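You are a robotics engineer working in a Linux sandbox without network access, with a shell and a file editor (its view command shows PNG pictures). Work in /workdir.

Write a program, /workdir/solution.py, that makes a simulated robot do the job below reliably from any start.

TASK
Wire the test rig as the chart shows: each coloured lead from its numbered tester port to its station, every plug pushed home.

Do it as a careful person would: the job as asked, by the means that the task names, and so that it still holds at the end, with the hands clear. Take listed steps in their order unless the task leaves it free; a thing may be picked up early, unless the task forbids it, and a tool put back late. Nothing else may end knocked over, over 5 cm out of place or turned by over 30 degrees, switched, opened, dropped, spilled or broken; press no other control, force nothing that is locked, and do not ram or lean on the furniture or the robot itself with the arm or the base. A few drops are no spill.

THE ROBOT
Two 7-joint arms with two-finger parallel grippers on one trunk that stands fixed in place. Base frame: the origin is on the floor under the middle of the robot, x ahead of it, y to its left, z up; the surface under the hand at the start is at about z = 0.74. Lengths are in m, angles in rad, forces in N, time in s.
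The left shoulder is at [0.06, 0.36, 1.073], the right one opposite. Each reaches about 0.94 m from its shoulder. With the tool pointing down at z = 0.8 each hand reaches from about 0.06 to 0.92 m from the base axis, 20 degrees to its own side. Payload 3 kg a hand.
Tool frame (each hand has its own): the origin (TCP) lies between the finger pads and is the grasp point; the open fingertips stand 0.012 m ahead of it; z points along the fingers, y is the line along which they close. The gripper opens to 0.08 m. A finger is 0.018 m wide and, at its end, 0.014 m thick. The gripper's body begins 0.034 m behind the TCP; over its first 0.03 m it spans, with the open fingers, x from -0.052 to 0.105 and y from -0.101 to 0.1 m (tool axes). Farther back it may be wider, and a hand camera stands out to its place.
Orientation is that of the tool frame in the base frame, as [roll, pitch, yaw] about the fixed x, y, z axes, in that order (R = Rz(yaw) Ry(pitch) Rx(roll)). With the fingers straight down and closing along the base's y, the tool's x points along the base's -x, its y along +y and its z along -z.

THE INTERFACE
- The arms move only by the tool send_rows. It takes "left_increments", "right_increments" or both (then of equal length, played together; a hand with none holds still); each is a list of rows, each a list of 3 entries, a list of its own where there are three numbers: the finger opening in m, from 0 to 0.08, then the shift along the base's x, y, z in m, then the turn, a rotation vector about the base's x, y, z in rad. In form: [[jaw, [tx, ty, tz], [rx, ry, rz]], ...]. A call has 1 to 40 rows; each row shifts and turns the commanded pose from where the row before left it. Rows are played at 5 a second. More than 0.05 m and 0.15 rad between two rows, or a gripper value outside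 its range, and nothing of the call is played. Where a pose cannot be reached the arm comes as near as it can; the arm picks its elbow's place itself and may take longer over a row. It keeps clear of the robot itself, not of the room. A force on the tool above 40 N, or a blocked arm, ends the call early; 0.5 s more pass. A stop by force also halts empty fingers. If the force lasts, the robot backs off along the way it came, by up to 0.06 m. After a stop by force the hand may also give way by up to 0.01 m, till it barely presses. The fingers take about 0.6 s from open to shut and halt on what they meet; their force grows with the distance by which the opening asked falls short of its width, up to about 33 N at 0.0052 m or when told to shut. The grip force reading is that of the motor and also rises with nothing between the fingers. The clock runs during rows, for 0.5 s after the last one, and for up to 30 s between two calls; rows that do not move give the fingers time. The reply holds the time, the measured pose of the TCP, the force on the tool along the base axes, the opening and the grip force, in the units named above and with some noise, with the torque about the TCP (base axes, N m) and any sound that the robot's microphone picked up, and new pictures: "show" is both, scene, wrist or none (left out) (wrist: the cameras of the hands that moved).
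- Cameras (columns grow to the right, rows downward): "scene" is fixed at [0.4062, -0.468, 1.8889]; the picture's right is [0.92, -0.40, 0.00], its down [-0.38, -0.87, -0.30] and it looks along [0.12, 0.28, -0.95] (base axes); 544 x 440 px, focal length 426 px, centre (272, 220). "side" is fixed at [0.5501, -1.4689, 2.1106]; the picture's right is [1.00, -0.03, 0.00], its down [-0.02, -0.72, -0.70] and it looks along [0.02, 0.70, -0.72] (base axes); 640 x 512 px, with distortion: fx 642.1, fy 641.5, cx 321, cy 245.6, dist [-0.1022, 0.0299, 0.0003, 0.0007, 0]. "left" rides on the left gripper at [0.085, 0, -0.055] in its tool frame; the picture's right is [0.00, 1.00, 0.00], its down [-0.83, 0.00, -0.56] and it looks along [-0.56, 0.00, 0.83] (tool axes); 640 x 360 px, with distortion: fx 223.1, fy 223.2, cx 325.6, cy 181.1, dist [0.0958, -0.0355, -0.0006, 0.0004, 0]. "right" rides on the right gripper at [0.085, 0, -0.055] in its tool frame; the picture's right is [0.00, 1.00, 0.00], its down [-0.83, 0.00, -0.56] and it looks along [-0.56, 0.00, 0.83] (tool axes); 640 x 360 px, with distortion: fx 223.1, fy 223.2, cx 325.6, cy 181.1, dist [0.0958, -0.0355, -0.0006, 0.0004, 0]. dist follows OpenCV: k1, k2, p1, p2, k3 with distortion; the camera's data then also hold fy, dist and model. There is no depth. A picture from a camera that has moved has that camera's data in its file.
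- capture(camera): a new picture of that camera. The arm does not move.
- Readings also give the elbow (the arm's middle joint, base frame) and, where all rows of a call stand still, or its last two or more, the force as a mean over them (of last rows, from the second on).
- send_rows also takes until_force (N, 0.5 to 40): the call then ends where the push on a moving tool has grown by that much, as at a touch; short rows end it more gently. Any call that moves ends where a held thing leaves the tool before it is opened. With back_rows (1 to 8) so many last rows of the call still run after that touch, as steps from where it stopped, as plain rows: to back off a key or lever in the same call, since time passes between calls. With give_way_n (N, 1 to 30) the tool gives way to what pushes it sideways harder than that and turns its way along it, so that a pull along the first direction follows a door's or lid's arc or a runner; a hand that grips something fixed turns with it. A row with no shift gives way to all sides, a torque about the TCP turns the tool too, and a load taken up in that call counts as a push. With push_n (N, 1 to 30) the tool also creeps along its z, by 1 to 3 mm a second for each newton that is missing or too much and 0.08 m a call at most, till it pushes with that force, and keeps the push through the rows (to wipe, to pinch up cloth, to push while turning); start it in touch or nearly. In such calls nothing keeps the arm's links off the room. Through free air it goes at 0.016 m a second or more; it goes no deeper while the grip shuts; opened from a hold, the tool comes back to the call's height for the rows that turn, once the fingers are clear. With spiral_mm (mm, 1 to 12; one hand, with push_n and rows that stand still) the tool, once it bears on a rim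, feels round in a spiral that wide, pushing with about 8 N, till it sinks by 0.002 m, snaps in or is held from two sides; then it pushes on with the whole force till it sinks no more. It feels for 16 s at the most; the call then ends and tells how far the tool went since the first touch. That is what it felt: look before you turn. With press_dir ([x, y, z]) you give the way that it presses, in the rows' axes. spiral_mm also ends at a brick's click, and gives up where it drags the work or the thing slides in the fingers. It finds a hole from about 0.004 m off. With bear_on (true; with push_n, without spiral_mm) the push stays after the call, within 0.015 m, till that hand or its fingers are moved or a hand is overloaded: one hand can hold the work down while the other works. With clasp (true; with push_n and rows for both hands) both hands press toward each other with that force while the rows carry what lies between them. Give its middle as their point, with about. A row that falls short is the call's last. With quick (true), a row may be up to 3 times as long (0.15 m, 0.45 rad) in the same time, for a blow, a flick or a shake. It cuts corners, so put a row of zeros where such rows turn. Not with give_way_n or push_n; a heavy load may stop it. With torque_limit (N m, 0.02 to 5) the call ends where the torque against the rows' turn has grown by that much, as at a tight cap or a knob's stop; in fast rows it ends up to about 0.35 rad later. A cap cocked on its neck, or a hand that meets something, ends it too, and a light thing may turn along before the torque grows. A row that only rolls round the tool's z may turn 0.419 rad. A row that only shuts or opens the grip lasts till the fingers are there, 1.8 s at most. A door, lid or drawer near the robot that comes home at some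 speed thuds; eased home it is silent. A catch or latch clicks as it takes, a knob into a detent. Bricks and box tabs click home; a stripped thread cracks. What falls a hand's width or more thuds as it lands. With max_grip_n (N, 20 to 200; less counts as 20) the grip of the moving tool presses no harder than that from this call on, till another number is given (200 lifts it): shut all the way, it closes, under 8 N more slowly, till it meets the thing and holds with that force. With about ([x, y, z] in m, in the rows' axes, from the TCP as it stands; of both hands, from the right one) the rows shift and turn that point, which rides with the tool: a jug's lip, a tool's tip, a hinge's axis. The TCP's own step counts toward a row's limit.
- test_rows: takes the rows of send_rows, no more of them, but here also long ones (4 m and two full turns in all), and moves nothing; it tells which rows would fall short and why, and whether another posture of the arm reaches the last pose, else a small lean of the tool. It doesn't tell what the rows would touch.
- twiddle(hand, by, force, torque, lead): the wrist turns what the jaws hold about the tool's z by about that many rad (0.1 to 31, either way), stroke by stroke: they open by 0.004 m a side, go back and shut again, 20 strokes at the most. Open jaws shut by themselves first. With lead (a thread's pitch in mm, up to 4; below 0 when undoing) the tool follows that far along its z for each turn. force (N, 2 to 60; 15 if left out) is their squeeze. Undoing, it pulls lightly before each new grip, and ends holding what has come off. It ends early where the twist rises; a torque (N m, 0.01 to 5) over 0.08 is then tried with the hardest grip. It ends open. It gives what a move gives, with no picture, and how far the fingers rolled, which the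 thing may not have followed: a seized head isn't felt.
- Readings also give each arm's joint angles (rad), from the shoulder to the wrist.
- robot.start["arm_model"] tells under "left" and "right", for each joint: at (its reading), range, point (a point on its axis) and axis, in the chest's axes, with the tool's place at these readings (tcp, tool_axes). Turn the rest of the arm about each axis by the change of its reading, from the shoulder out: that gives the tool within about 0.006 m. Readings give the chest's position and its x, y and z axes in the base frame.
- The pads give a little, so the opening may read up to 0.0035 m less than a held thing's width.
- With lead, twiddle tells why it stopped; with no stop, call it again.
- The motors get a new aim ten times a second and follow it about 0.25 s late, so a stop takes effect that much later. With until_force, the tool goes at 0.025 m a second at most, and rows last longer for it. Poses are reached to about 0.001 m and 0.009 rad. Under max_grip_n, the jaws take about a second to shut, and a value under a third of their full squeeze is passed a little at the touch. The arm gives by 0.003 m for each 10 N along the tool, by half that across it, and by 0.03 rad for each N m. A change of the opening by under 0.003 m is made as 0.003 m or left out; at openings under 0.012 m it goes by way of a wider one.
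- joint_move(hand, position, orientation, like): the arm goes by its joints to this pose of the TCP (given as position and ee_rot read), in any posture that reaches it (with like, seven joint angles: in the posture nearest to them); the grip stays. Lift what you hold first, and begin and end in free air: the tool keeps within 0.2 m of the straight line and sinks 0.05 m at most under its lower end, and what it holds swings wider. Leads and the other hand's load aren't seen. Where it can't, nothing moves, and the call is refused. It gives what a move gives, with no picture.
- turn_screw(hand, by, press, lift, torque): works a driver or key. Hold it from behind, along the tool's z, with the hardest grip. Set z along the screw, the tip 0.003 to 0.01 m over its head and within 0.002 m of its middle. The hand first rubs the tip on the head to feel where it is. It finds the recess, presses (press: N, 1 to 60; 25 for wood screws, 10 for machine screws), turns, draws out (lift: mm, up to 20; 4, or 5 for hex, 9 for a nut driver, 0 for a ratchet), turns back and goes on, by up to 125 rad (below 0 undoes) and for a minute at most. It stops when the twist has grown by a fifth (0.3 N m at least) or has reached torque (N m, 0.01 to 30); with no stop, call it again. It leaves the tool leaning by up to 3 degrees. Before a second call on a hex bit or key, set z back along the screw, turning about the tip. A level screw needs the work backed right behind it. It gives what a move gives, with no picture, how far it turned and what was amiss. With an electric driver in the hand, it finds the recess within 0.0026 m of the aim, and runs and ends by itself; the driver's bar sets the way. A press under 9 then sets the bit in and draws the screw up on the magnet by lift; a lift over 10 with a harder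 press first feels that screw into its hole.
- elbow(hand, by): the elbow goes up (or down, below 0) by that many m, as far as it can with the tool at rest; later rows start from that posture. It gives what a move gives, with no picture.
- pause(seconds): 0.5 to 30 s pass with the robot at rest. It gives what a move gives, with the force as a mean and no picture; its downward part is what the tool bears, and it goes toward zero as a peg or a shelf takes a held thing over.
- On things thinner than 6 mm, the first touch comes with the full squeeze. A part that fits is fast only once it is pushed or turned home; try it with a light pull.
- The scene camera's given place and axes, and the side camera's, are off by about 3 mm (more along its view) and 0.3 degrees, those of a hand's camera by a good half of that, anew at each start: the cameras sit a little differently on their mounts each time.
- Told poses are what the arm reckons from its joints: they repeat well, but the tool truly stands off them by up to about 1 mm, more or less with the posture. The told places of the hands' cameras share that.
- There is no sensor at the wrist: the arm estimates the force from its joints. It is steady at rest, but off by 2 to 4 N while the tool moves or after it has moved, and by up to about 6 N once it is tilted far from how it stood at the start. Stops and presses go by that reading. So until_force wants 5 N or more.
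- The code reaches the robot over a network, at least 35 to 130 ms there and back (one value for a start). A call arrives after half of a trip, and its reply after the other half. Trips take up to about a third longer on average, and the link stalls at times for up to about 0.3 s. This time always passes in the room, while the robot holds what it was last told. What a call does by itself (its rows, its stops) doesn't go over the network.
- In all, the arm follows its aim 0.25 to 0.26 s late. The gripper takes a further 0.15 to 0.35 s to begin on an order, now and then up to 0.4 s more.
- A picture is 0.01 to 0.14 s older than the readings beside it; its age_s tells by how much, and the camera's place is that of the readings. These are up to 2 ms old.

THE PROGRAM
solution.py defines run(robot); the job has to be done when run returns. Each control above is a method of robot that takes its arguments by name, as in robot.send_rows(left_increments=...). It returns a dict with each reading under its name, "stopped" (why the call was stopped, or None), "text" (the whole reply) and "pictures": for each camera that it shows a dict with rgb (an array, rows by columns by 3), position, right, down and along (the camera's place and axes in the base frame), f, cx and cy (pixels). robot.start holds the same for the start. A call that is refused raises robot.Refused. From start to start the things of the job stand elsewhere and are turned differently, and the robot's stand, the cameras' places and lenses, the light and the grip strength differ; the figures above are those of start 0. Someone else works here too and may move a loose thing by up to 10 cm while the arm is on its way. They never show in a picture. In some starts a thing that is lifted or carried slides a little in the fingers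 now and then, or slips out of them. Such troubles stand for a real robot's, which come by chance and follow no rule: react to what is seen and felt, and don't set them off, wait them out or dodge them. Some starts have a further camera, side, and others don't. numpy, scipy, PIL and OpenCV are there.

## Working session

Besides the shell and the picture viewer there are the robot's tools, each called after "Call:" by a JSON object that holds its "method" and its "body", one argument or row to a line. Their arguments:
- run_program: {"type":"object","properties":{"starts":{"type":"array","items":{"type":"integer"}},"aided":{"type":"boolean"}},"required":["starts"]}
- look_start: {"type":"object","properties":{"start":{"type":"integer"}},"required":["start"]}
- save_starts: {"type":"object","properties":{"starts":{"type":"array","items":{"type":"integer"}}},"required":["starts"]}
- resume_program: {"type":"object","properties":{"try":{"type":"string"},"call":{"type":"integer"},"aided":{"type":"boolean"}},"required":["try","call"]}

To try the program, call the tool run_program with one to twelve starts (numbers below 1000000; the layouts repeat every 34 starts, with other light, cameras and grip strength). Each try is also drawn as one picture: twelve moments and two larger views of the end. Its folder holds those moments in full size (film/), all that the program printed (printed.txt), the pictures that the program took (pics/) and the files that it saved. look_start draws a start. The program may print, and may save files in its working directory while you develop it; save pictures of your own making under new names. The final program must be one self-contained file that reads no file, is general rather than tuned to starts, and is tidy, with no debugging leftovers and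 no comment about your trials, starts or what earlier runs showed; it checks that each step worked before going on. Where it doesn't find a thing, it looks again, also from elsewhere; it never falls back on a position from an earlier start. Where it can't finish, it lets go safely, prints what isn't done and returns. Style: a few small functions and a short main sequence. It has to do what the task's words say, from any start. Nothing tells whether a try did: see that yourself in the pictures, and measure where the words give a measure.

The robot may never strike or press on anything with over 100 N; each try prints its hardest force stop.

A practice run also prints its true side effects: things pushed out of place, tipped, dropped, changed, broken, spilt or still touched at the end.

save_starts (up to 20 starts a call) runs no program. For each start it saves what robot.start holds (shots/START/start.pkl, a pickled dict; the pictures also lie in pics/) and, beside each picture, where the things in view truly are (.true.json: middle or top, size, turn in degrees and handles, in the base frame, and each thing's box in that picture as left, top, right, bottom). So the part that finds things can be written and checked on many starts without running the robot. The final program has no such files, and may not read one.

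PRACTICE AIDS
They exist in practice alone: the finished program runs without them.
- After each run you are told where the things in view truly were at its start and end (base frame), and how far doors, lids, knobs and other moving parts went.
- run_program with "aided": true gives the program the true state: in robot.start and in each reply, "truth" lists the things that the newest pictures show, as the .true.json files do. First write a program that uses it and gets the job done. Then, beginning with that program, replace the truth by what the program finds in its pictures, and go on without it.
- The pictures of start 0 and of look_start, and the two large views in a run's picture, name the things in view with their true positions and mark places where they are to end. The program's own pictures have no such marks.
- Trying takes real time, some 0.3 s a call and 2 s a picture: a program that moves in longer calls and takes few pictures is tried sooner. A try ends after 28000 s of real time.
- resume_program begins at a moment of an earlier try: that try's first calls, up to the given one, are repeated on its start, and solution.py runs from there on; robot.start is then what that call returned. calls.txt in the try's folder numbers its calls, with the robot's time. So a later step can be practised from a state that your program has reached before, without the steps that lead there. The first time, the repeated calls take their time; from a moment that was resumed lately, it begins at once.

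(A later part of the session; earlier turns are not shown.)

```bash
cd /workdir; cat src/a_cam.py src/b_rig.py src/c_leads.py
```

```text
import cv2
import numpy as np
from scipy import ndimage, optimize
from scipy.spatial.transform import Rotation

TABLE_Z = 0.74
UP = np.array([0.0, 0.0, 1.0])
PORTS = 0.12 - 0.04 * np.arange(7)
STATIONS = np.array([0.33, 0.26, 0.19, -0.19, -0.26, -0.33, -0.40])
SOCKETS = np.concatenate([PORTS, STATIONS])
SOCKET_Z = 0.04
FINGER_ROW = 238
FINGERTIP = np.array([0.0088, 0.0518, 0.0084])
CELL = 0.0004


def unit(v):
    return v / np.linalg.norm(v, axis=-1, keepdims=True)


def heading(yaw):
    return np.stack([np.cos(yaw), np.sin(yaw), np.zeros_like(yaw)], -1)


def wrap(angle):
    return (angle + np.pi) % (2 * np.pi) - np.pi


def turn(rotvec):
    return Rotation.from_rotvec(rotvec).as_matrix()


class View:
    """One picture with its camera model; `mount` corrects the camera's told place and axes."""

    def __init__(self, picture, hand=None, tool=None, mount=np.zeros(6)):
        self.rgb = np.asarray(picture["rgb"])
        self.hand, self.tool = hand, tool
        self.told = (np.array(picture["position"], float),
                     np.array([picture["right"], picture["down"], picture["along"]], float))
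        self.focal = np.array([picture["f"], picture.get("fy", picture["f"])], float)
        self.centre = np.array([picture["cx"], picture["cy"]], float)
        self.dist = np.array(picture.get("dist", np.zeros(5)), float)
        self.grey = self.rgb.astype(np.float32).mean(2)
        self.remount(mount)

    def remount(self, mount):
        position, axes = self.told
        self.position = position + mount[:3] @ axes
        self.axes = turn(mount[3:]) @ axes

    def project(self, points):
        local = (np.asarray(points, float) - self.position) @ self.axes.T
        depth = np.maximum(local[..., 2], 1e-4)
        x, y = local[..., 0] / depth, local[..., 1] / depth
        k1, k2, p1, p2, k3 = self.dist
        r2 = np.minimum(x * x + y * y, 2.6)
        gain = 1 + r2 * (k1 + r2 * (k2 + r2 * k3))
        u = x * gain + 2 * p1 * x * y + p2 * (r2 + 2 * x * x)
        v = y * gain + p1 * (r2 + 2 * y * y) + 2 * p2 * x * y
        return np.stack([u, v], -1) * self.focal + self.centre

    def sees(self, points, margin=2, last_row=FINGER_ROW):
        """Which points lie in the part of the picture that the fingers leave free."""
        u, v = np.moveaxis(self.project(points), -1, 0)
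        height, width = self.grey.shape
        bottom = last_row if self.hand else height
        return (u >= margin) & (u < width - margin) & (v >= margin) & (v < bottom - margin)

    def sample(self, image, points):
        pixels = np.clip(self.project(points), -9, 9999).astype(np.float32)
        flat = pixels.reshape(-1, 2)
        pad = -len(flat) % 1024
        grid = np.concatenate([flat, np.zeros((pad, 2), np.float32)]).reshape(-1, 1024, 2)
        values = cv2.remap(image, grid, None, cv2.INTER_LINEAR, borderMode=cv2.BORDER_REPLICATE)
        return values.reshape((-1,) + image.shape[2:])[:len(flat)].reshape(pixels.shape[:-1] + image.shape[2:])


class Rig:
    """Frame of the socket row: `out` from its face, `along` to the left of port 4, `up` from the bench."""

    def __init__(self, x, y, yaw):
        self.origin = np.array([x, y, TABLE_Z])
        self.yaw = yaw
        self.inward = heading(yaw)
        self.left = np.cross(UP, self.inward)

    def point(self, out, along, up=0.0):
        out, along, up = (np.asarray(c, float)[..., None] for c in (out, along, up))
        return self.origin - out * self.inward + along * self.left + up * UP

    def local(self, points):
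        offset = np.asarray(points) - self.origin
        return -offset @ self.inward, offset @ self.left, offset[..., 2]

    def socket(self, index):
        return self.point(0, SOCKETS[index], SOCKET_Z)


def rig_contrast(views, poses):
    """How well the light station faces and the dark tester face and bench fit each (x, y, yaw)."""
    faces = [s + side for s in STATIONS for side in (-0.02, 0.02)]
    light = [(0, s, z) for s in faces for z in (0.008, 0.028)]
    dark = [(0.009, s, 0) for s in faces] + [(0, s, z) for s in (0.372, -0.442) for z in (0.008, 0.02, 0.03)]
    dark += [(0, s, z) for s in (-0.14, -0.13, -0.06, 0.06, 0.13, 0.14) for z in (0.008, 0.02)]
    out, along, up = np.array(light + dark).T
    weight = np.concatenate([np.full(len(light), 1 / len(light)), np.full(len(dark), -1 / len(dark))])
    x, y, yaw = poses.T[..., None]
    points = np.stack([x - out * np.cos(yaw) - along * np.sin(yaw), y - out * np.sin(yaw) + along * np.cos(yaw),
                       np.broadcast_to(TABLE_Z + up, x.shape[:1] + up.shape)], -1)
    total = np.zeros(points.shape[:2])
    count = np.zeros(points.shape[:2])
    for view in views:
        shade = np.log(cv2.GaussianBlur(view.rgb.min(2).astype(np.float32), (0, 0), 1) + 10)
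        shade = np.clip((shade - np.percentile(shade[:FINGER_ROW], 20)) / 0.6, 0, 1)
        seen = view.sees(points)
        total += seen * (view.sample(shade, points) - 0.5)
        count += seen
    return (total / np.maximum(count, 1)) @ weight


def grid(*axes):
    return np.stack(np.meshgrid(*axes, indexing="ij"), -1).reshape(-1, len(axes))


def rough_rig(views):
    poses = grid(np.arange(0.55, 0.98, 0.012), np.arange(-0.42, 0.25, 0.015), np.arange(-0.3, 0.301, 0.03))
    for step in (1, 0.3):
        best = poses[np.argmax(rig_contrast(views, poses))]
        poses = best + grid(*[np.linspace(-1, 1, 9)] * 3) * step * np.array([0.014, 0.018, 0.04])
    scores = rig_contrast(views, poses)
    return Rig(*poses[scores >= scores.max() - 0.01].mean(0))


def locate(view, image, centre, across, down, template, mask, reach):
    """The pixel at which a flat pattern, expected at `centre` in the plane across/down, is seen, or None."""
    half = len(template) // 2
    span = half + int(reach / CELL)
    rows, cols = np.mgrid[-span:span + 1, -span:span + 1][..., None] * CELL
    patch = view.sample(image, centre + cols * across + rows * down)
    blur = 0.8 * np.linalg.norm(centre - view.position) / view.focal[0] / CELL
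    template = cv2.GaussianBlur(template.astype(np.float32), (0, 0), blur)
    match = cv2.matchTemplate(patch, template, cv2.TM_CCOEFF_NORMED, mask=mask.astype(np.float32))
    match = np.nan_to_num(match, posinf=0, neginf=0)
    row, col = np.unravel_index(np.argmax(match), match.shape)
    if match[row, col] < 0.8 or not (0 < row < len(match) - 1 and 0 < col < len(match) - 1):
        return None
    peak = [0.5 * (a - c) / (a - 2 * b + c - 1e-9)
            for a, b, c in (match[row - 1:row + 2, col], match[row, col - 1:col + 2])]
    shift = (np.array([row, col]) + peak + half - span) * CELL
    return view.project(centre + shift[1] * across + shift[0] * down)


def find_ring(view, rig, index, reach):
    """The pixel of an empty socket's ring, or None."""
    socket = rig.socket(index)
    if not view.sees(socket, 8, 250) or unit(socket - view.position) @ rig.inward < 0.55:
        return None
    radius = np.hypot(*np.mgrid[-28:29, -28:29]) * CELL
    ring, face = (1.0, 0.15) if index < len(PORTS) else (0.4, 1.0)
    template = np.where(radius < 0.0028, 0.0, np.where(radius < 0.008, ring, face))
    return locate(view, view.grey, socket, rig.left, UP, template, radius < 0.011, reach)


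def find_fingertips(views):
    """Marks for the light ends of one hand's open fingers; the darkest of several pictures hides the room."""
    view = views[0]
    darkest = np.min([v.rgb.min(2) for v in views], 0).astype(np.float32)
    down, across = np.mgrid[-15:16, -15:16] * CELL
    template = (abs(across) < 0.0026) & (down < 0.0001)
    position, axes = view.tool
    tips = [position + axes @ (FINGERTIP * [1, side, 1]) for side in (1, -1)]
    pixels = [locate(view, darkest, tip, axes[:, 1], axes[:, 2], template, np.ones_like(down), 0.009) for tip in tips]
    return [(view, tip, pixel) for tip, pixel in zip(tips, pixels) if pixel is not None]


def fit_rig(rig, rings, tips):
    """The rig's pose and the mounts of both hand cameras that best explain the rings and fingertips."""
    spread = np.tile([0.0012] * 3 + [0.002] * 3, 2)
    views = {mark[0] for mark in rings + tips}

    def residual(p):
        for view in views:
            view.remount(p[3:9] if view.hand == "left" else p[9:])
        trial = Rig(*p[:3])
        misses = [view.project(trial.socket(index)) - pixel for view, index, pixel in rings]
        misses += [4 * (view.project(tip) - pixel) for view, tip, pixel in tips]
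        return np.concatenate([np.ravel(misses) / 0.8, p[3:] / spread])

    start = np.concatenate([rig.origin[:2], [rig.yaw], np.zeros(12)])
    best = optimize.least_squares(residual, start, x_scale=0.002, loss="soft_l1").x
    residual(best)
    return Rig(*best[:3]), {"left": best[3:9], "right": best[9:]}


HUES = {"red": 1, "orange": 21, "yellow": 47, "green": 128, "blue": 220, "purple": 264}
COLOURS = list(HUES) + ["white"]
BODY_R, BODY_HALF, LEAD_LENGTH = 0.007, 0.013, 0.43
MAP_CELL = 0.0015
MAP_OUT, MAP_ALONG = np.mgrid[0.004:0.5:MAP_CELL, -0.66:0.66:MAP_CELL]


def hue_misses(hue):
    """How many degrees a hue lies from that of each coloured lead."""
    return abs((hue[..., None] - np.array(list(HUES.values()), np.float32) + 180) % 360 - 180)


def colour_layers(view, rig):
    """Per pixel, how surely it shows each lead colour (0 to 1), and last whether it shows the dark bench."""
    probes = rig.point(*grid(np.arange(0.02, 0.4, 0.01), np.arange(-0.58, 0.58, 0.01)).T)
    probes = probes[view.sees(probes)]
    rgb = view.rgb.astype(np.float32)
    bench = np.median(view.sample(rgb, probes) if len(probes) > 20 else rgb[:100].reshape(-1, 3), 0)
    rgb /= np.maximum(bench, 1)
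    hue, saturation, _ = cv2.split(cv2.cvtColor(rgb, cv2.COLOR_RGB2HSV))
    chroma = rgb.max(2) - rgb.min(2)
    miss = hue_misses(hue)
    nearest = (miss == miss.min(2, keepdims=True)) & (miss < 22)
    strength = np.dstack([nearest * (chroma * (saturation > 0.22))[..., None], (rgb.min(2) - 1) * (saturation <= 0.22)])
    level = strength / np.maximum(ndimage.maximum_filter(strength, (5, 5, 1)), [0.8] * len(HUES) + [1.4])
    dark = (chroma < 0.2) & (rgb.max(2) < 1.4)
    return np.dstack([np.clip((level - 0.3) / 0.4, 0, 1), dark]).astype(np.float32)


def plug_templates(colour):
    yaws = np.arange(48) * np.pi / 24
    out, along = np.mgrid[-24:25, -24:25] * MAP_CELL
    for yaw in yaws:
        a, b = -out * np.cos(yaw) + along * np.sin(yaw), abs(out * np.sin(yaw) + along * np.cos(yaw))
        body = (abs(a) < 0.012) & (b < 0.006)
        tail = (a < -0.013) & (a > -0.029) & (b < 0.003)
        flank = (a > -0.022) & (a < 0.014) & (b > 0.0105) & (b < 0.014)
        nose = (a > 0.017) & (a < 0.033) & (b < 0.007)
        if colour == "white":
            nose &= (a > 0.026) | (b > 0.005)
        parts = ((body, 0.8), (tail, 0.2), (flank, -0.5), (nose, -0.3))
        yield yaw, sum(weight * part / part.sum() for part, weight in parts).astype(np.float32)


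class Plug:
    def __init__(self, colour, centre, yaw, score, pitch=0.0):
        self.colour, self.centre, self.yaw, self.score, self.pitch = colour, centre, wrap(yaw), score, pitch


class BenchMap:
    """The bench seen from above, pieced together from several pictures."""

    def __init__(self, views, rig):
        self.rig = rig
        self.points = rig.point(MAP_OUT, MAP_ALONG, 0.006)
        total = np.zeros(MAP_OUT.shape + (len(COLOURS) + 1,), np.float32)
        weight = np.zeros(MAP_OUT.shape, np.float32)
        for view in views:
            seen = view.sees(self.points)
            sight = view.position - self.points[seen]
            share = (sight[:, 2] ** 2 / np.linalg.norm(sight, axis=1) ** 3) ** 8
            layers = colour_layers(view, rig)
            values = [view.sample(layers[..., k:k + 4].copy(), self.points[seen]) for k in (0, 4)]
            total[seen] += share[:, None] * np.hstack(values)
            weight[seen] += share
        layers = total / np.maximum(weight, 1e-20)[..., None]
        self.top = self.outline(layers[..., -1] > 0.5)
        self.layers = layers[..., :-1] * self.top[..., None]
        self.plugs = {colour: self.find_plugs(colour) for colour in COLOURS}
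        for k, plugs in enumerate(self.plugs.values()):
            if len(plugs) == 2:
                self.layers[..., k] *= sum(np.linalg.norm(self.points - p.centre, axis=2) for p in plugs) < LEAD_LENGTH

    @staticmethod
    def outline(dark):
        """Where the bench is: the hull of the dark top in front of the tester."""
        labels, _ = ndimage.label(ndimage.binary_opening(dark, iterations=3))
        near = labels[(MAP_OUT < 0.3) & (abs(MAP_ALONG) < 0.3)]
        cells = np.argwhere(np.isin(labels, np.unique(near[near > 0])))
        hull = cv2.convexHull(cells[:, ::-1].astype(np.int32))
        return cv2.erode(cv2.fillConvexPoly(np.zeros(dark.shape, np.uint8), hull, 1), np.ones((5, 5), np.uint8)) > 0

    def layer(self, colour):
        return np.ascontiguousarray(self.layers[..., COLOURS.index(colour)])

    def lookup(self, image, points):
        out, along, _ = self.rig.local(points)
        cells = [(out - MAP_OUT[0, 0]) / MAP_CELL, (along - MAP_ALONG[0, 0]) / MAP_CELL]
        return ndimage.map_coordinates(image, cells, order=1, mode="nearest")

    def room(self, colour):
        """For each cell, how far it is to a lead of another colour or to the bench's edge."""
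        others = cv2.blur(self.layers[..., [c != colour for c in COLOURS]].sum(2), (3, 3)) > 0.55
        return ndimage.distance_transform_edt(~others & (self.top | (MAP_OUT < 0.02))) * MAP_CELL

    def find_plugs(self, colour):
        """The loose plugs of that colour, the surer one first."""
        own = self.layer(colour)
        thick = cv2.blur(own, (7, 7))
        peaks = np.argwhere((thick > 0.65) & (thick >= cv2.dilate(thick, np.ones((9, 9))) - 0.02))
        padded = np.pad(own, 36)
        templates = list(plug_templates(colour))
        found, tried = [], []
        for peak in peaks[np.argsort(-thick[tuple(peaks.T)])]:
            if len(tried) >= 6 or any(np.hypot(*(peak - other)) < 8 for other in tried):
                continue
            tried.append(peak)
            patch = padded[peak[0]:peak[0] + 73, peak[1]:peak[1] + 73]
            scores = np.array([cv2.matchTemplate(patch, template, cv2.TM_CCORR) for _, template in templates])
            k, row, col = np.unravel_index(np.argmax(scores), scores.shape)
            out, along = (peak + [row - 12, col - 12]) * MAP_CELL + [MAP_OUT[0, 0], MAP_ALONG[0, 0]]
            found.append(Plug(colour, self.rig.point(out, along, BODY_R), self.rig.yaw + templates[k][0], scores.max()))
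        kept = []
        for plug in sorted(found, key=lambda p: -p.score):
            if plug.score > 0.82 and all(np.linalg.norm(plug.centre - other.centre) > 0.02 for other in kept):
                kept.append(plug)
        return kept[:2]

    def cord(self, colour):
        """Points along the middle of a lead, and the lead's direction at each."""
        smooth = cv2.GaussianBlur(self.layer(colour), (0, 0), 2)
        by_out, by_along = np.gradient(smooth)
        tensor = [cv2.GaussianBlur(t, (0, 0), 4) for t in (2 * by_out * by_along, by_along ** 2 - by_out ** 2)]
        ridge = (smooth > 0.35) & (smooth > 0.93 * cv2.dilate(smooth, np.ones((3, 3))))
        return self.points[ridge], self.rig.yaw + 0.5 * np.arctan2(tensor[0][ridge], tensor[1][ridge])
```

```bash
cd /workdir; cat src/d_arm.py src/e_survey.py src/f_fit.py
```

```text
DOWN = np.diag([-1.0, 1.0, -1.0])
OPEN = 0.08


class Trouble(Exception):
    """A step did not go as planned; the bench has to be looked at again."""


def pose(position, yaw, lean):
    """A hand pose: the fingers point down, leaning by `lean` toward the heading `yaw`."""
    return np.array([*position, yaw, lean], float)


def orientation(at):
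    return turn(at[3] * UP) @ turn([0, -at[4], 0]) @ DOWN


def shifted(at, ahead=0.0, up=0.0, lean=None):
    return pose(at[:3] + ahead * heading(at[3]) + up * UP, at[3], at[4] if lean is None else lean)


class Arm:
    def __init__(self, robot, name):
        self.robot, self.name = robot, name
        self.side = 1 if name == "left" else -1
        self.shoulder = np.array(robot.start["chest position"]) + robot.start["arm_model"][name]["point"][0]
        self.home = pose(self.shoulder + [0.28, 0.17 * self.side, 0], 0, 0)
        self.jaw, self.mount, self.picked_at, self.heard = OPEN, np.zeros(6), None, ""
        self.note(robot.start)

    def note(self, reply):
        self.reply = reply
        self.heard += reply.get("heard", "")
        self.axes = Rotation.from_euler("xyz", self.reading("ee_rot")).as_matrix()
        yaw = np.arctan2(-self.axes[0, 1], self.axes[1, 1])
        self.pose = pose(self.reading("position"), self.facing(yaw), -np.arcsin(self.axes[2, 0]))

    def reading(self, name):
        return np.array(self.reply[f"{self.name}_{name}"])

    def force(self):
        return np.array(self.reply.get(f"{self.name}_mean force", self.reading("wrist_force")))

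    def facing(self, yaw):
        """That heading, counted the way round that suits this arm's wrist."""
        return wrap(yaw + 0.8 * self.side) - 0.8 * self.side

    def rows(self, poses, step, twist):
        path = [self.pose]
        for goal in poses:
            way = goal - path[-1]
            count = int(max(np.linalg.norm(way[:3]) / step, np.linalg.norm(way[3:]) / twist)) + 1
            path += list(np.linspace(path[-1], goal, count + 1)[1:])
        axes = [self.axes] + [orientation(at) for at in path[1:]]
        return [[self.jaw, (b - a)[:3].tolist(), Rotation.from_matrix(new @ old.T).as_rotvec().tolist()]
                for a, b, old, new in zip(path, path[1:], axes, axes[1:])]

    def send(self, rows, **options):
        self.note(self.robot.send_rows(**{f"{self.name}_increments": rows}, **options))

    def rest(self, rows, first=np.zeros(3), **options):
        """Stand still for some rows, after one small shift if `first` gives it."""
        shifts = [first.tolist()] + [[0, 0, 0]] * (rows - 1)
        self.send([[self.jaw, shift, [0, 0, 0]] for shift in shifts], **options)

    def grip(self, opening):
        self.jaw = opening
        self.rest(3)
        return float(self.reading("gripper_width"))

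    def look(self):
        self.rest(1, show="wrist")
        return View(self.reply["pictures"][self.name], self.name, (self.pose[:3], self.axes), self.mount)

    def reaches(self, *poses):
        try:
            reply = self.robot.test_rows(**{f"{self.name}_increments": self.rows(poses, 0.3, 0.8)})
        except self.robot.Refused:
            return False
        return not any("fall short" in key for key in reply)

    def move(self, *poses, step=0.045, **options):
        """Go through the poses; tells whether the last one was reached."""
        rows = self.rows(poses, step, 0.12)
        for first in range(0, len(rows), 40):
            self.send(rows[first:first + 40], **options)
            if self.reply["stopped"]:
                return False
        miss = abs(self.pose - poses[-1])
        return miss[:3].max() < 0.006 and miss[3:].max() < 0.05

    def go(self, *poses, **options):
        if not self.move(*poses, **options):
            raise Trouble(self.reply["stopped"] or "the arm fell short")

    def settle(self, at):
        for _ in range(3):
            self.go(at, step=0.015)
            if abs(self.pose - at)[1:3].max() < 0.0005:
                break

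    def travel(self, goal, *onward, step=0.045):
        """Cross free air to `goal` and arrive in a relaxed posture, from which the arm can go on."""
        if self.reaches(goal, *onward) and self.move(goal, step=step):
            if abs(self.reading("joint angles")[[2, 4]]).max() < 1.2:
                return
        x, y, _ = goal[:3] - self.shoulder
        swing = -np.arctan2(y, x)
        angles = Rotation.from_matrix(orientation(goal)).as_euler("xyz")
        try:
            self.note(self.robot.joint_move(hand=self.name, position=goal[:3].tolist(), orientation=angles.tolist(),
                                            like=[swing, -0.3, 0, 2.4, 0, 1.1, swing + goal[3]]))
        except self.robot.Refused:
            self.move(goal, step=step)

    def park(self):
        self.jaw = OPEN
        self.travel(self.home)


def tour(arm, poses):
    """One picture from each pose, then back out of the other arm's way."""
    views = []
    for at in poses:
        arm.move(at)
        views.append(arm.look())
    arm.park()
    return views


def find_rig(arms):
    """Finds the socket row, and with its rings calibrates both hand cameras."""
    far = []
    for arm in arms:
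        arm.park()
    for reach in (0.5, 0.58, 0.42):
        far += [view for arm in arms for view in tour(arm, [pose([reach, 0.2 * arm.side - 0.07, 0.96], 0, 0.4)])]
        rig = rough_rig(far)
        stands = ((0.17, 0.26, 0.15, 0.4), (0.17, 0.06, 0.15, 0.4), (0.32, 0.2, 0.12, 0.2))
        near = {arm: tour(arm, [pose(rig.point(out, along * arm.side, up), rig.yaw, lean) for out, along, up, lean in stands])
                for arm in arms}
        rings = [(view, index, find_ring(view, rig, index, 0.012))
                 for views in near.values() for view in views for index in range(len(SOCKETS))]
        rings = [ring for ring in rings if ring[2] is not None]
        if len({index for _, index, _ in rings}) >= 12:
            rig, mounts = fit_rig(rig, rings, [tip for views in near.values() for tip in find_fingertips(views)])
            for arm in arms:
                arm.mount = mounts[arm.name]
            return rig
    raise Trouble("the test rig was not found")


def chart_point(rig, row, along):
    return rig.point(-0.2608 + 0.01153 * row, along, 0.3556 - 0.03175 * row)


def chart_colours(view, rig):
    """The colour of each chart row's line, taken against the paper beside it."""
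    rows, along = np.mgrid[:len(PORTS), -0.06:-0.025:0.002]
    line, paper = (np.median(view.sample(view.rgb, chart_point(rig, rows + shift, along)), 1) for shift in (0, 0.35))
    hue, saturation, _ = cv2.cvtColor((line / paper).astype(np.float32)[None], cv2.COLOR_RGB2HSV)[0].T
    return [COLOURS[np.argmin(miss)] if s > 0.25 else "white" for miss, s in zip(hue_misses(hue), saturation)]


def chart_word(view, rig, row):
    """The station's name in a chart row, cut to its ink and scaled to the width it has on a label."""
    rows, along = np.mgrid[-0.42:0.42:0.02, -0.0715:-0.196:-0.02 * 0.0338]
    patch = view.sample(view.grey, chart_point(rig, row + rows, along))
    first, last = np.flatnonzero(patch.min(0) < (patch.min() + patch.max()) / 2)[[0, -1]]
    scale = 0.0535 / CELL / (last - first + 1)
    word = cv2.resize(patch[:, first:last + 1], None, fx=scale, fy=scale)
    margin = max(len(word) - 44, 0) // 2
    return word[margin:len(word) - margin]


def station_label(views, rig, along):
    up, across = np.mgrid[0.011:-0.011:-CELL, 0.029:-0.029:-CELL]
    points = rig.point(0, along + across, 0.066 + up)
    view = min(views, key=lambda v: np.linalg.norm(v.position - points.mean((0, 1))))
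    return view.sample(view.grey, points)


def read_chart(arms, rig):
    """For each lead colour, its (station, port) among the sockets, as the chart and the station labels give them."""
    for arm, shift in ((arms[1], 0.0), (arms[0], 0.02), (arms[1], -0.03)):
        chart, = tour(arm, [pose(rig.point(0.03, -0.04 + shift, 0.44), rig.yaw, 0.6)])
        close = [view for a, along in zip(arms, (0.26, -0.295))
                 for view in tour(a, [pose(rig.point(0.11, along + shift, 0.15), rig.yaw, 0.4)])]
        labels = [station_label(close, rig, along) for along in STATIONS]
        words = [chart_word(chart, rig, row) for row in range(len(PORTS))]
        likeness = np.array([[cv2.matchTemplate(label, word, cv2.TM_CCOEFF_NORMED).max() for label in labels] for word in words])
        ports, stations = optimize.linear_sum_assignment(-likeness)
        colours = chart_colours(chart, rig)
        if sorted(colours) == sorted(COLOURS) and likeness[ports, stations].min() > 0.6:
            return {colour: (len(PORTS) + station, port) for colour, port, station in zip(colours, ports, stations)}
    raise Trouble("the chart could not be read")


def survey(arms, rig, shift):
    """Pictures of the whole bench from above; `shift` moves the viewpoints outward and toward the rig."""
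    return [view for arm in arms for view in tour(
        arm, [pose(rig.point(0.29 - shift, (along + shift) * arm.side, 0.39), rig.yaw, -0.1) for along in (0.12, 0.38)])]


def plug_state(arm, rig, index):
    """Whether a socket's plug is "home", sticks out "proud" of it, or is "missing"."""
    view, = tour(arm, [pose(rig.point(0.065, SOCKETS[index], 0.165), rig.yaw, -0.05)])
    if find_ring(view, rig, index, 0.003) is not None:
        return "missing"
    ridge = rig.point([0.003, 0.012], SOCKETS[index], SOCKET_Z + BODY_R)
    front, middle = view.sample(view.rgb, ridge).astype(float)
    return "home" if np.linalg.norm(front - middle) < 0.3 * np.linalg.norm(middle) else "proud"


BODY, RELIEF, PIN = (-0.0122, 0.0122, 0.007), (-0.022, -0.012, 0.0033), (0.012, 0.022, 0.0022)
TAIL, HALO = (-0.045, -0.021, 0.007), (-0.017, 0.017, 0.011)
WINDOW = 90


def plug_axes(yaw, pitch):
    """The directions along a plug, to its left and above it."""
    return (turn(yaw * UP) @ turn([0, -pitch, 0])).T


def silhouette(view, corner, parts, at):
    """How parts (from, to, radius) of a plug at (x, y, z, yaw, pitch) would look in a window of the picture."""
    axis, left, above = plug_axes(*at[3:])
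    angles = np.linspace(0, 2 * np.pi, 24)[:, None]
    circle = np.cos(angles) * left + np.sin(angles) * above
    image = np.zeros((6 * WINDOW, 6 * WINDOW), np.uint8)
    for *ends, radius in parts:
        pixels = view.project(np.vstack([at[:3] + end * axis + radius * circle for end in ends]))
        corners = np.round(((pixels - corner) * 6 + 2.5) * 16).astype(np.int32)
        cv2.fillConvexPoly(image, cv2.convexHull(corners), 255, shift=4)
    return cv2.resize(image.astype(np.float32) / 255, (WINDOW, WINDOW), interpolation=cv2.INTER_AREA)


def refit(views, rig, plug, pitch):
    """The plug's pose from its outline in close pictures, searched from a first guess at its pitch."""
    parts = [BODY, RELIEF, PIN] if plug.colour == "white" else [BODY, RELIEF]
    windows = [(view, np.round(view.project(plug.centre)) - WINDOW // 2) for view in views]
    seen = [cv2.warpAffine(colour_layers(view, rig)[..., COLOURS.index(plug.colour)].copy(),
                           np.c_[np.eye(2), -corner], (WINDOW, WINDOW)) for view, corner in windows]
    start = np.array([*plug.centre, plug.yaw, pitch])
    steps = np.diag([0.0004, 0.0004, 0.0004, 0.02, 0.02])

    def drawn(at, shape):
        return np.array([silhouette(*window, shape, at) for window in windows])

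    def residual(at, weight, blur):
        misses = ndimage.gaussian_filter((drawn(at, parts) - seen) * weight, (0, blur, blur))
        return np.concatenate([misses.ravel(), (at - start) / [0.02, 0.02, 0.01, 0.5, 0.5]])

    at = start
    for blur in (5, 5, 3, 3, 2, 2, 1, 1, 1):
        weight = 1 - drawn(at, [TAIL])
        slopes = np.array([residual(at + e, weight, blur) - residual(at - e, weight, blur) for e in steps]).T / 2
        at = at - np.linalg.lstsq(slopes, residual(at, weight, blur))[0] @ steps
    model, around = drawn(at, parts) * weight, drawn(at, [HALO]) * weight
    score = 1 - (abs(model - seen) * around).sum((1, 2)) / np.maximum(model.sum((1, 2)), 1)
    resting = TABLE_Z + max(radius * np.cos(at[4]) + end * abs(np.sin(at[4])) for _, end, radius in (BODY, PIN))
    height = at[2] if at[2] > resting + 0.0017 else resting
    return Plug(plug.colour, np.array([*at[:2], height]), at[3], score.min(), at[4])
```

```bash
cd /workdir; cat src/g_hands.py
```

```text
LEAN = np.radians(30)
GRIP_BACK, GRIP_ABOVE = 0.012, 0.010
PLUG_GAP, SOCKET_GAP, CORD_GAP = 0.026, 0.022, 0.018
PLUG_WIDTHS, LEAD_WIDTHS = (0.0115, 0.0145), (0.001, 0.0145)
HANG, TOUCH_DOWN = 0.41, 0.375
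GUARD, LIFT_GUARD = {"until_force": 8}, {"until_force": 12}
LEVEL_HOLD = (np.array([-0.0054, 0, 0.0147]), LEAN)
HOLE_SEARCH = np.array([(0, 0), (0, 3), (0, -3), (3, 0), (-3, 0), (0, 6), (0, -6), (0, 9)]) / 1000
WIGGLES = (0.002, 0.002, -0.006)


def skimming(point, yaw, lean):
    """The pose in which the fingertips just clear the bench."""
    return pose([*point[:2], TABLE_Z + 0.012 * np.cos(lean) + 0.009 * np.sin(lean) + 0.0014], yaw, lean)


def plug_grasp(arm, plug):
    """The leaning grasp on a plug's rear that lets the hand push it all the way home."""
    axis, _, above = plug_axes(plug.yaw, plug.pitch)
    at = pose(plug.centre - GRIP_BACK * axis + GRIP_ABOVE * above, arm.facing(plug.yaw), LEAN + min(plug.pitch, 0.03))
    at[2] = max(at[2], skimming(at, *at[3:])[2])
    return at


def overlook(grasp):
    return shifted(grasp, 0.02, 0.09, 0.1)


def way_in(grasp):
    return [shifted(grasp, 0, 0.22, 0.1), overlook(grasp), shifted(grasp, 0, 0.045), grasp]


def way_up(grasp):
    """Peels a loose lead off the bench till it hangs from the hand."""
    top = shifted(grasp, -0.12, TABLE_Z + HANG - grasp[2], 0.1)
    return [shifted(grasp, 0, 0.03), shifted(grasp, -0.02, 0.1, 0.1), top]


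def way_down(hang, end):
    """An arc that keeps a hanging lead stretched, so that it lies down straight behind the hand."""
    start = shifted(hang, 0, TOUCH_DOWN - HANG)
    return [start + (end - start) * share ** np.array([1, 1, 1.8, 1, 1]) for share in np.linspace(0, 1, 6)]


def lift_lead(arm):
    """Lift the held lead till it hangs; stops if it snags."""
    arm.go(*way_up(arm.pose), step=0.03, **LIFT_GUARD)


def lower_lead(arm, hang, end):
    arm.travel(hang, end, step=0.03)
    arm.rest(6)
    arm.go(*way_down(hang, end), step=0.025)


def take_hold(arm, grasp, widths):
    """Feel down to the grasp and shut the fingers on something of the expected width."""
    arm.go(shifted(grasp, 0, 0.018), step=0.02)
    arm.move(grasp, step=0.002, **GUARD)
    if arm.pose[2] > grasp[2] + 0.003:
        raise Trouble("something lies under the fingers")
    if not widths[0] < arm.grip(0.0) < widths[1]:
        arm.grip(PLUG_GAP)
        raise Trouble("the fingers did not close on the lead alone")
    arm.picked_at = grasp


def let_go(arm, opening=PLUG_GAP):
    arm.grip(opening)
    arm.picked_at = None


def withdraw(arm):
    """Rise clear of the bench and the rig, then park."""
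    if arm.pose[2] < TABLE_Z + 0.2:
        arm.move(shifted(arm.pose, -0.005, 0.04), shifted(arm.pose, -0.05, TABLE_Z + 0.24 - arm.pose[2], 0.1))
    arm.park()


def put_back(arm):
    """Lay whatever the hand still holds where it was picked up."""
    if arm.picked_at is not None and arm.reading("gripper_width") > 0.001:
        arm.move(shifted(arm.picked_at, 0, 0.08, 0.2), shifted(arm.picked_at, 0, 0.02), step=0.02)
        arm.move(shifted(arm.picked_at, 0, 0.003), step=0.003, **GUARD)
    let_go(arm)


def sight_plug(arm, rig, plug):
    """A plug's exact pose, from close pictures taken over it and from one side."""
    high, over = way_in(plug_grasp(arm, plug))[:2]
    aside = 0.09 * np.cross(UP, heading(over[3]))
    aside *= min((1, -1), key=lambda way: abs(rig.local(over[:3] + way * aside)[0] - 0.25))
    arm.go(high)
    arm.move(pose(over[:3] + aside, *over[3:]))
    views = [arm.look()]
    arm.go(over)
    views.append(arm.look())
    plug = max((refit(views, rig, plug, pitch) for pitch in (0, -0.5)), key=lambda p: p.score)
    if plug.score < 0.75:
        raise Trouble("the plug is not where it was seen")
    return plug


def pick_plug(arm, rig, plug):
    """Grasp a plug; gives the hold: the plug's centre in the tool frame, and the lean at which it is level."""
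    arm.jaw = PLUG_GAP
    plug = sight_plug(arm, rig, plug)
    arm.go(shifted(plug_grasp(arm, plug), 0, 0.045))
    take_hold(arm, plug_grasp(arm, plug), PLUG_WIDTHS)
    return arm.axes.T @ (plug.centre - arm.pose[:3]) * [1, 0, 1], arm.pose[4] - plug.pitch


def pinch_lead(arm, rig, colour, grasp, gap):
    """Check from close by that the lead still lies there, and pinch it."""
    arm.jaw = gap
    arm.go(*way_in(grasp)[:2])
    view = arm.look()
    across = np.linspace(-0.012, 0.012, 25)[:, None] * np.cross(UP, heading(grasp[3]))
    layer = colour_layers(view, rig)[..., COLOURS.index(colour)].copy()
    shown = view.sample(layer, [*grasp[:2], TABLE_Z + 0.004] + across)
    if shown.sum() < 2:
        raise Trouble("the lead is not where it was seen")
    grasp = pose(grasp[:3] + np.average(across, 0, shown), *grasp[3:])
    arm.go(shifted(grasp, 0, 0.045))
    take_hold(arm, grasp, LEAD_WIDTHS)


def rake(arm, rig, out, along):
    """Draw leads that lie too close to the rig into the open with the shut fingertips."""
    arm.grip(0.0)
    start, upright, end = rake_stroke(rig, out, along)
    arm.go(shifted(start, -0.06, 0.16), shifted(start, -0.03, 0.03), shifted(start, 0, 0.018))
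    arm.move(start, step=0.002, **GUARD)
    lift = max(0.0, arm.pose[2] - start[2] - 0.002)
    arm.move(shifted(upright, 0, lift), end, step=0.015)


def rake_stroke(rig, out, along):
    return [skimming(rig.point(o, along), rig.yaw, lean) for o, lean in ((out, LEAN), (out + 0.06, 0.15), (0.25, 0.15))]


def seated_pose(rig, index, hold=LEVEL_HOLD):
    """Where the hand stands when the plug that it holds is home; the tester's tall face limits how upright it is."""
    centre, level = hold
    lean = max(level, LEAN - (0.04 if index < len(PORTS) else 0.15))
    axis = plug_axes(rig.yaw, lean - level)[0]
    at = pose(rig.socket(index) + 0.004 * rig.inward + 0.001 * UP - (BODY_HALF + 0.004) * axis, rig.yaw, lean)
    at[:3] -= orientation(at) @ centre
    return at


def stand_off(seated):
    return shifted(seated, -0.035, 0.035)


def push(arm, rig, seated, idle):
    """Press on in small steps and ease off again; tells whether the plug is "home", on the "rim" or "jammed"."""
    for _ in range(16):
        arm.rest(3, 0.0015 * rig.inward)
        force, short = (idle - arm.force()) @ rig.inward, (seated - arm.pose)[:3] @ rig.inward
        outcome = "home" if "snap" in arm.heard else "rim" if short > 0.007 else "jammed"
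        if arm.reply["stopped"] or short < -0.004 or force > {"home": 13, "rim": 10, "jammed": 18}[outcome]:
            break
    arm.rest(1, -max(force, 0) / 3000 * rig.inward)
    return "home" if "snap" in arm.heard else outcome


def push_home(arm, rig, seated):
    """Push the held plug in; if it jams on the way, wiggle it and push again."""
    arm.heard = ""
    arm.rest(2)
    idle = arm.force()
    outcome = push(arm, rig, seated, idle)
    for up in WIGGLES:
        if outcome == "jammed":
            arm.rest(1, up * UP)
            outcome = push(arm, rig, seated, idle)
    return outcome


def insert(arm, rig, seated):
    """From the stand-off, put the held plug in, trying around the hole if the pin meets the rim; tells whether it is home."""
    if arm.reading("gripper_width") < PLUG_WIDTHS[0]:
        raise Trouble("the plug has slipped")
    arm.go(shifted(seated, -0.025), step=0.02)
    for left, up in HOLE_SEARCH:
        arm.settle(shifted(seated, -0.013, up) + pose(left * rig.left, 0, 0))
        outcome = push_home(arm, rig, seated)
        if outcome == "home":
            release_plug(arm)
            return True
        arm.move(shifted(arm.pose, -0.006 if outcome == "rim" else -0.02), step=0.004)
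        if outcome == "jammed":
            break
    arm.move(shifted(seated, -0.1, 0.05), step=0.02)
    return False


def release_plug(arm):
    let_go(arm, SOCKET_GAP)
    arm.move(shifted(arm.pose, -0.02, 0.02), step=0.015)


def grasp_in_socket(arm, grasp):
    arm.jaw = SOCKET_GAP
    arm.go(shifted(grasp, -0.08, 0.16), shifted(grasp, -0.005, 0.045))
    take_hold(arm, grasp, PLUG_WIDTHS)


def pull_plug(arm, rig, index):
    """Take a seated plug by the grasp that put it in, and draw it out."""
    seated = seated_pose(rig, index)
    grasp_in_socket(arm, shifted(seated, -0.001))
    arm.picked_at = skimming(rig.point(0.24, SOCKETS[index]), rig.yaw, 0)
    arm.go(shifted(seated, -0.03), step=0.002)


def press_home(arm, rig, index):
    """Take a plug that sticks out of its socket and push it home."""
    seated = seated_pose(rig, index)
    grasp_in_socket(arm, shifted(seated, -0.005))
    push_home(arm, rig, seated)
    release_plug(arm)
```

```bash
cd /workdir; cat src/h_plan.py src/z_main.py
```

```text
HAND = np.vstack([grid([-0.025, 0.025], np.linspace(-0.1, 0.1, 9), [-0.034, -0.1]),
                  grid([-0.009, 0.009], [-0.027, 0.027], [0.012, -0.01]),
                  grid([-0.052], [-0.016, 0.016], [-0.046, -0.082]),
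                  grid([0.105], [-0.025, 0.025], [-0.047, -0.09]),
                  grid([-0.05, 0.06], [-0.06, 0.06], [-0.15])])
FRONT = (MAP_OUT < 0.17) & (MAP_ALONG > STATIONS.min() - 0.06) & (MAP_ALONG < STATIONS.max() + 0.06)
LANDING = np.hypot((MAP_OUT - 0.26) / 0.08, (MAP_ALONG + 0.02) / 0.14) < 1


class Job:
    """What is known of the rig and of the work done so far."""

    def __init__(self, arms, rig, wiring):
        self.arms, self.rig, self.wiring = arms, rig, wiring
        self.seated = set()
        self.tried = {colour: [] for colour in (None, *wiring)}
        self.laid = dict.fromkeys(wiring, 0)
        self.random = np.random.default_rng(0)

    def open_sockets(self, colour):
        """The sockets that this lead still has to go into, the station first."""
        return [index for index in self.wiring[colour] if index not in self.seated]

    def unfinished(self):
        return [colour for colour in self.wiring if self.open_sockets(colour)]

    def arm_for(self, colour):
        return next(arm for arm in self.arms if arm.side * SOCKETS[self.wiring[colour][0]] > 0)

    def hand_fits(self, grasp):
        """Whether the hand stays clear of the rig and its plugs, there and in the close look before."""
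        points = np.vstack([at[:3] + HAND @ orientation(at).T for at in (grasp, overlook(grasp))])
        out, along, up = self.rig.local(points)
        blocked = (out < 0.008) & (up < 0.19) & (along > STATIONS.min() - 0.045) & (along < STATIONS.max() + 0.045)
        for index in self.seated:
            blocked |= (out < 0.065) & (up < 0.06) & (abs(along - SOCKETS[index]) < 0.022)
        return not blocked.any()

    def doubt(self, colour, grasp):
        """How often a grasp near this one has been tried since the lead last moved."""
        return sum(np.linalg.norm(grasp[:2] - spot[:2]) < 0.015 for spot in self.tried[colour])


def finger_room(bench, room, grasp, gap):
    """How far the fingers, open by `gap`, stay from other leads when they come down."""
    ahead, aside = grid(np.linspace(-0.009, 0.012, 6), np.linspace(-1, 1, 15) * (gap / 2 + 0.013)).T[..., None]
    forward = heading(grasp[3])
    return bench.lookup(room, grasp[:3] + ahead * forward + aside * np.cross(UP, forward)).min()


def lies_in(bench, colour, zone):
    return (cv2.blur(bench.layer(colour), (3, 3))[zone] > 0.6).sum() > 40


def landing(job, bench, colour):
    """Where to hang a lead so that its free plug lands in the open on the way to the station; and the room there."""
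    rig, arm, station = job.rig, job.arm_for(colour), job.rig.socket(job.wiring[colour][0])
    slants = np.radians(np.arange(24, 57, 4))
    ways = -heading(rig.yaw + arm.side * slants)
    room = bench.lookup(bench.room(colour), station + np.array([0.34, 0.36, 0.38])[:, None, None] * ways).min(0)
    tops = station + 0.33 * ways + (HANG - SOCKET_Z) * UP
    merit = np.minimum(room, 0.05) - 0.03 * abs(slants - 0.7) - (np.linalg.norm(tops - arm.shoulder, axis=1) > 0.73)
    best = np.argmax(merit + 0.005 * job.random.random(len(slants)))
    return pose(tops[best], rig.yaw + arm.side * slants[best], 0.2), room[best]


def plug_options(job, bench, colours):
    """The loose plugs of these leads that leave room for the hand, with the grasp, the handiest first."""
    options = []
    for colour in colours:
        arm, room = job.arm_for(colour), bench.room(colour)
        for plug in bench.plugs[colour]:
            grasp = plug_grasp(arm, plug)
            camera = shifted(grasp, -0.103)[:2]
            hemmed = any(np.linalg.norm(p.centre[:2] - camera) < 0.035 for ps in bench.plugs.values() for p in ps)
            spare = finger_room(bench, room, grasp, PLUG_GAP)
            if spare > 0.0005 and not hemmed and job.hand_fits(grasp) and job.doubt(colour, grasp) < 2:
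                cost = job.rig.local(plug.centre)[0] - 20 * min(spare, 0.006) + job.doubt(colour, grasp)
                options.append((cost + 0.02 * abs(grasp[3] + arm.side), plug, grasp))
    return [option[1:] for option in sorted(options, key=lambda option: option[0])]


def swing(grasp, arrival):
    """The low way from the bench to a socket, for a plug whose lead is plugged in at the other end."""
    return [shifted(grasp, 0, 0.03), shifted(grasp, -0.04, 0.09, 0.15), shifted(arrival, -0.06, 0.03, 0.15), arrival]


def plug_in(job, bench, colours, room_wanted=0.0):
    """Put one loose plug of these leads into its socket, if one can be grasped; tells whether it was tried."""
    for plug, grasp in plug_options(job, bench, colours):
        colour, rig = plug.colour, job.rig
        arm, (index, *other) = job.arm_for(colour), job.open_sockets(colour)
        hang, room = landing(job, bench, colour)
        way_on = way_up(grasp) if other else swing(grasp, stand_off(seated_pose(rig, index)))
        if room < room_wanted or not arm.reaches(*way_in(grasp), *way_on):
            continue
        job.tried[colour].append(grasp)
        seated = seated_pose(rig, index, pick_plug(arm, rig, plug))
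        if other:
            lift_lead(arm)
            lower_lead(arm, hang, stand_off(seated))
        else:
            arm.go(*swing(arm.pose, stand_off(seated)), step=0.025)
        if insert(arm, rig, seated):
            job.seated.add(index)
            job.tried[colour].clear()
        elif other:
            carry_to_lane(job, bench, colour, arm)
        else:
            put_back(arm)
        return True
    return False


def best_lanes(job, bench, colour, arm):
    """Strokes (hang, end) along which the arm can lay a lead in the open, within reach of the arm that plugs it."""
    rig, own = job.rig, arm is job.arm_for(colour)
    way = arm.side if own else -arm.side
    lanes = grid(np.arange(0.22, 0.405, 0.01), np.arange(-0.06, 0.2, 0.04) if own else np.arange(-0.26, -0.13, 0.04))
    spots = np.array([-0.06, -0.04, -0.02, 0, 0.06, 0.12, 0.18, 0.24, 0.3, 0.32, 0.34, 0.36])
    points = rig.point(lanes[:, :1], way * (lanes[:, 1:] + spots))
    crowding = np.clip(1 - bench.lookup(bench.room(colour), points) / 0.045, 0, 1) ** 2
    cost = (crowding + 0.5 * bench.lookup(LANDING.astype(float), points)).mean(1)
    cost += 2 * np.maximum(abs(lanes[:, 0] - 0.31) - 0.05, 0) + 0.03 * job.random.random(len(lanes))
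    yaw = rig.yaw + way * np.pi / 2
    return [(pose(rig.point(out, way * start, HANG), yaw, 0), pose(rig.point(out, way * (start + 0.34), 0.026), yaw, 0))
            for out, start in lanes[np.argsort(cost)[:6]]]


def carry_to_lane(job, bench, colour, arm):
    """Lift the held lead and lay it in the open."""
    job.laid[colour] += 1
    lift_lead(arm)
    job.tried[colour].clear()
    lanes = best_lanes(job, bench, colour, arm)
    lower_lead(arm, *next((lane for lane in lanes if arm.reaches(*lane)), lanes[0]))
    let_go(arm)


def pinches(job, bench, colour):
    """Places to pinch a lead as (cost, colour, point, yaw, gap); free ones at or near a plug cost least."""
    plugs, room = bench.plugs[colour], bench.room(colour)
    spots = [(plug.centre, plug.yaw, PLUG_GAP, 0.0) for plug in plugs]
    points, yaws = bench.cord(colour)
    for point, yaw in zip(points[::4], yaws[::4]):
        plug = min(plugs, key=lambda p: np.linalg.norm(p.centre - point), default=None)
        way = plug.centre - point if plug else 0.15 * job.rig.inward
        if np.linalg.norm(way) > 0.035:
            spots.append((point, yaw + np.pi * (way @ heading(yaw) < 0), CORD_GAP, np.linalg.norm(way)))
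    for point, yaw, gap, distance in spots:
        grasp = skimming(point, yaw, 0)
        if job.hand_fits(grasp):
            spare = finger_room(bench, room, grasp, gap)
            cost = 3 * distance - 40 * min(spare, 0.006) + 2 * (spare < 0.0005) + (distance > 0.1) + job.doubt(colour, grasp)
            yield cost + 0.2 * job.laid[colour], colour, point, yaw, gap


def lay_out(job, bench, colours, limit=np.inf):
    """Pinch one of these leads and lay it in the open, if that costs less than `limit`; tells whether it was tried."""
    tested = []
    for cost, colour, point, yaw, gap in sorted((p for c in colours for p in pinches(job, bench, c)), key=lambda p: p[0]):
        if cost > limit or len(tested) > 10 or any(np.linalg.norm(point - spot) < 0.02 for spot in tested):
            continue
        tested.append(point)
        for arm in sorted(job.arms, key=lambda a: a is not job.arm_for(colour)):
            grasp = skimming(point, arm.facing(yaw), 0)
            if np.linalg.norm(point - arm.shoulder) < 0.86 and arm.reaches(*way_in(grasp), *way_up(grasp)):
                job.tried[colour].append(grasp)
                pinch_lead(arm, job.rig, colour, grasp, gap)
                carry_to_lane(job, bench, colour, arm)
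                return True
    return False


def start_over(job, bench, colour):
    """Unplug a lead whose free plug cannot be grasped, and lay it in the open again."""
    arm, (index,) = job.arm_for(colour), job.seated.intersection(job.wiring[colour])
    pull_plug(arm, job.rig, index)
    job.seated.remove(index)
    carry_to_lane(job, bench, colour, arm)
    return True


def rake_out(job, bench, colours):
    """Rake the middle of the lead that lies closest to the rig, starting from a bare spot behind it."""
    cords = [np.array(job.rig.local(bench.cord(colour)[0])[:2]).T for colour in colours]
    cord = min(cords, key=lambda c: c[:, 0].mean())
    middle, room = np.median(cord[:, 1]), bench.room(None)

    def cost(spot):
        start = rake_stroke(job.rig, *spot)[0]
        return abs(spot[1] - middle) - 20 * min(finger_room(bench, room, start, 0), 0.004) + 0.1 * job.doubt(None, start)

    spots = [(max(out - back, 0.027), along) for out, along in cord[::3] for back in (0.016, 0.03) if out > 0.022]
    for spot in sorted(spots, key=cost)[:30:5]:
        stroke = rake_stroke(job.rig, *spot)
        for arm in sorted(job.arms, key=lambda a: np.linalg.norm(a.shoulder - stroke[0][:3])):
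            if arm.reaches(shifted(stroke[0], -0.06, 0.16), *stroke):
                job.tried[None].append(stroke[0])
                rake(arm, job.rig, *spot)
                return True
    return False


def work_on(job, bench, colours):
    """Take the most useful next step on these unfinished leads; tells whether there was one."""
    begun = [colour for colour in colours if len(job.open_sockets(colour)) == 1]
    if begun:
        return plug_in(job, bench, begun) or start_over(job, bench, begun[0])
    in_front, in_landing = ([c for c in colours if job.laid[c] < 3 and lies_in(bench, c, zone)] for zone in (FRONT, LANDING))
    if in_front and not job.seated and (lay_out(job, bench, in_front, 0.9) or rake_out(job, bench, in_front)):
        return True
    return (plug_in(job, bench, in_front, 0.03) or lay_out(job, bench, in_front)
            or plug_in(job, bench, colours, 0.03) or lay_out(job, bench, in_landing, 0.9)
            or plug_in(job, bench, colours) or lay_out(job, bench, colours))


STEPS = 80


def attempt(job, action, *arguments):
    """Run one step; whatever comes of it, end with empty hands and parked arms."""
    try:
        done = action(*arguments)
    except (Trouble, job.arms[0].robot.Refused) as trouble:
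        print(f"Trying anew: {trouble}")
        done = True
        for arm in job.arms:
            put_back(arm)
    for arm in job.arms:
        if np.linalg.norm(arm.pose - arm.home) > 0.05:
            withdraw(arm)
    return done


def check_plugs(job):
    """Look at every plug that should be in, and press home any that stick out; gives the leads still amiss."""
    amiss = []
    for colour, sockets in job.wiring.items():
        arm = job.arm_for(colour)
        for index in job.seated.intersection(sockets):
            state = plug_state(arm, job.rig, index)
            if state == "proud":
                attempt(job, press_home, arm, job.rig, index)
                state = plug_state(arm, job.rig, index)
            if state == "missing":
                job.seated.remove(index)
            elif state == "proud":
                amiss.append(colour)
    return amiss


def wire(job):
    """Look, take one step, look again, till every lead is in; gives the leads that are not."""
    stuck = 0
    for _ in range(STEPS):
        if not job.unfinished():
            amiss = check_plugs(job)
            if not job.unfinished():
                return amiss
        bench = BenchMap(survey(job.arms, job.rig, 0.04 * stuck), job.rig)
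        stuck = 0 if attempt(job, work_on, job, bench, job.unfinished()) else stuck + 1
        if stuck > 2:
            break
    return job.unfinished()


def run(robot):
    arms = [Arm(robot, "left"), Arm(robot, "right")]
    try:
        rig = find_rig(arms)
        wiring = read_chart(arms, rig)
    except Trouble as trouble:
        print(f"Not done, no lead is wired: {trouble}")
        return
    amiss = wire(Job(arms, rig, wiring))
    print(f"Not done: the leads {', '.join(amiss)}" if amiss else "All leads are wired as the chart shows.")
```

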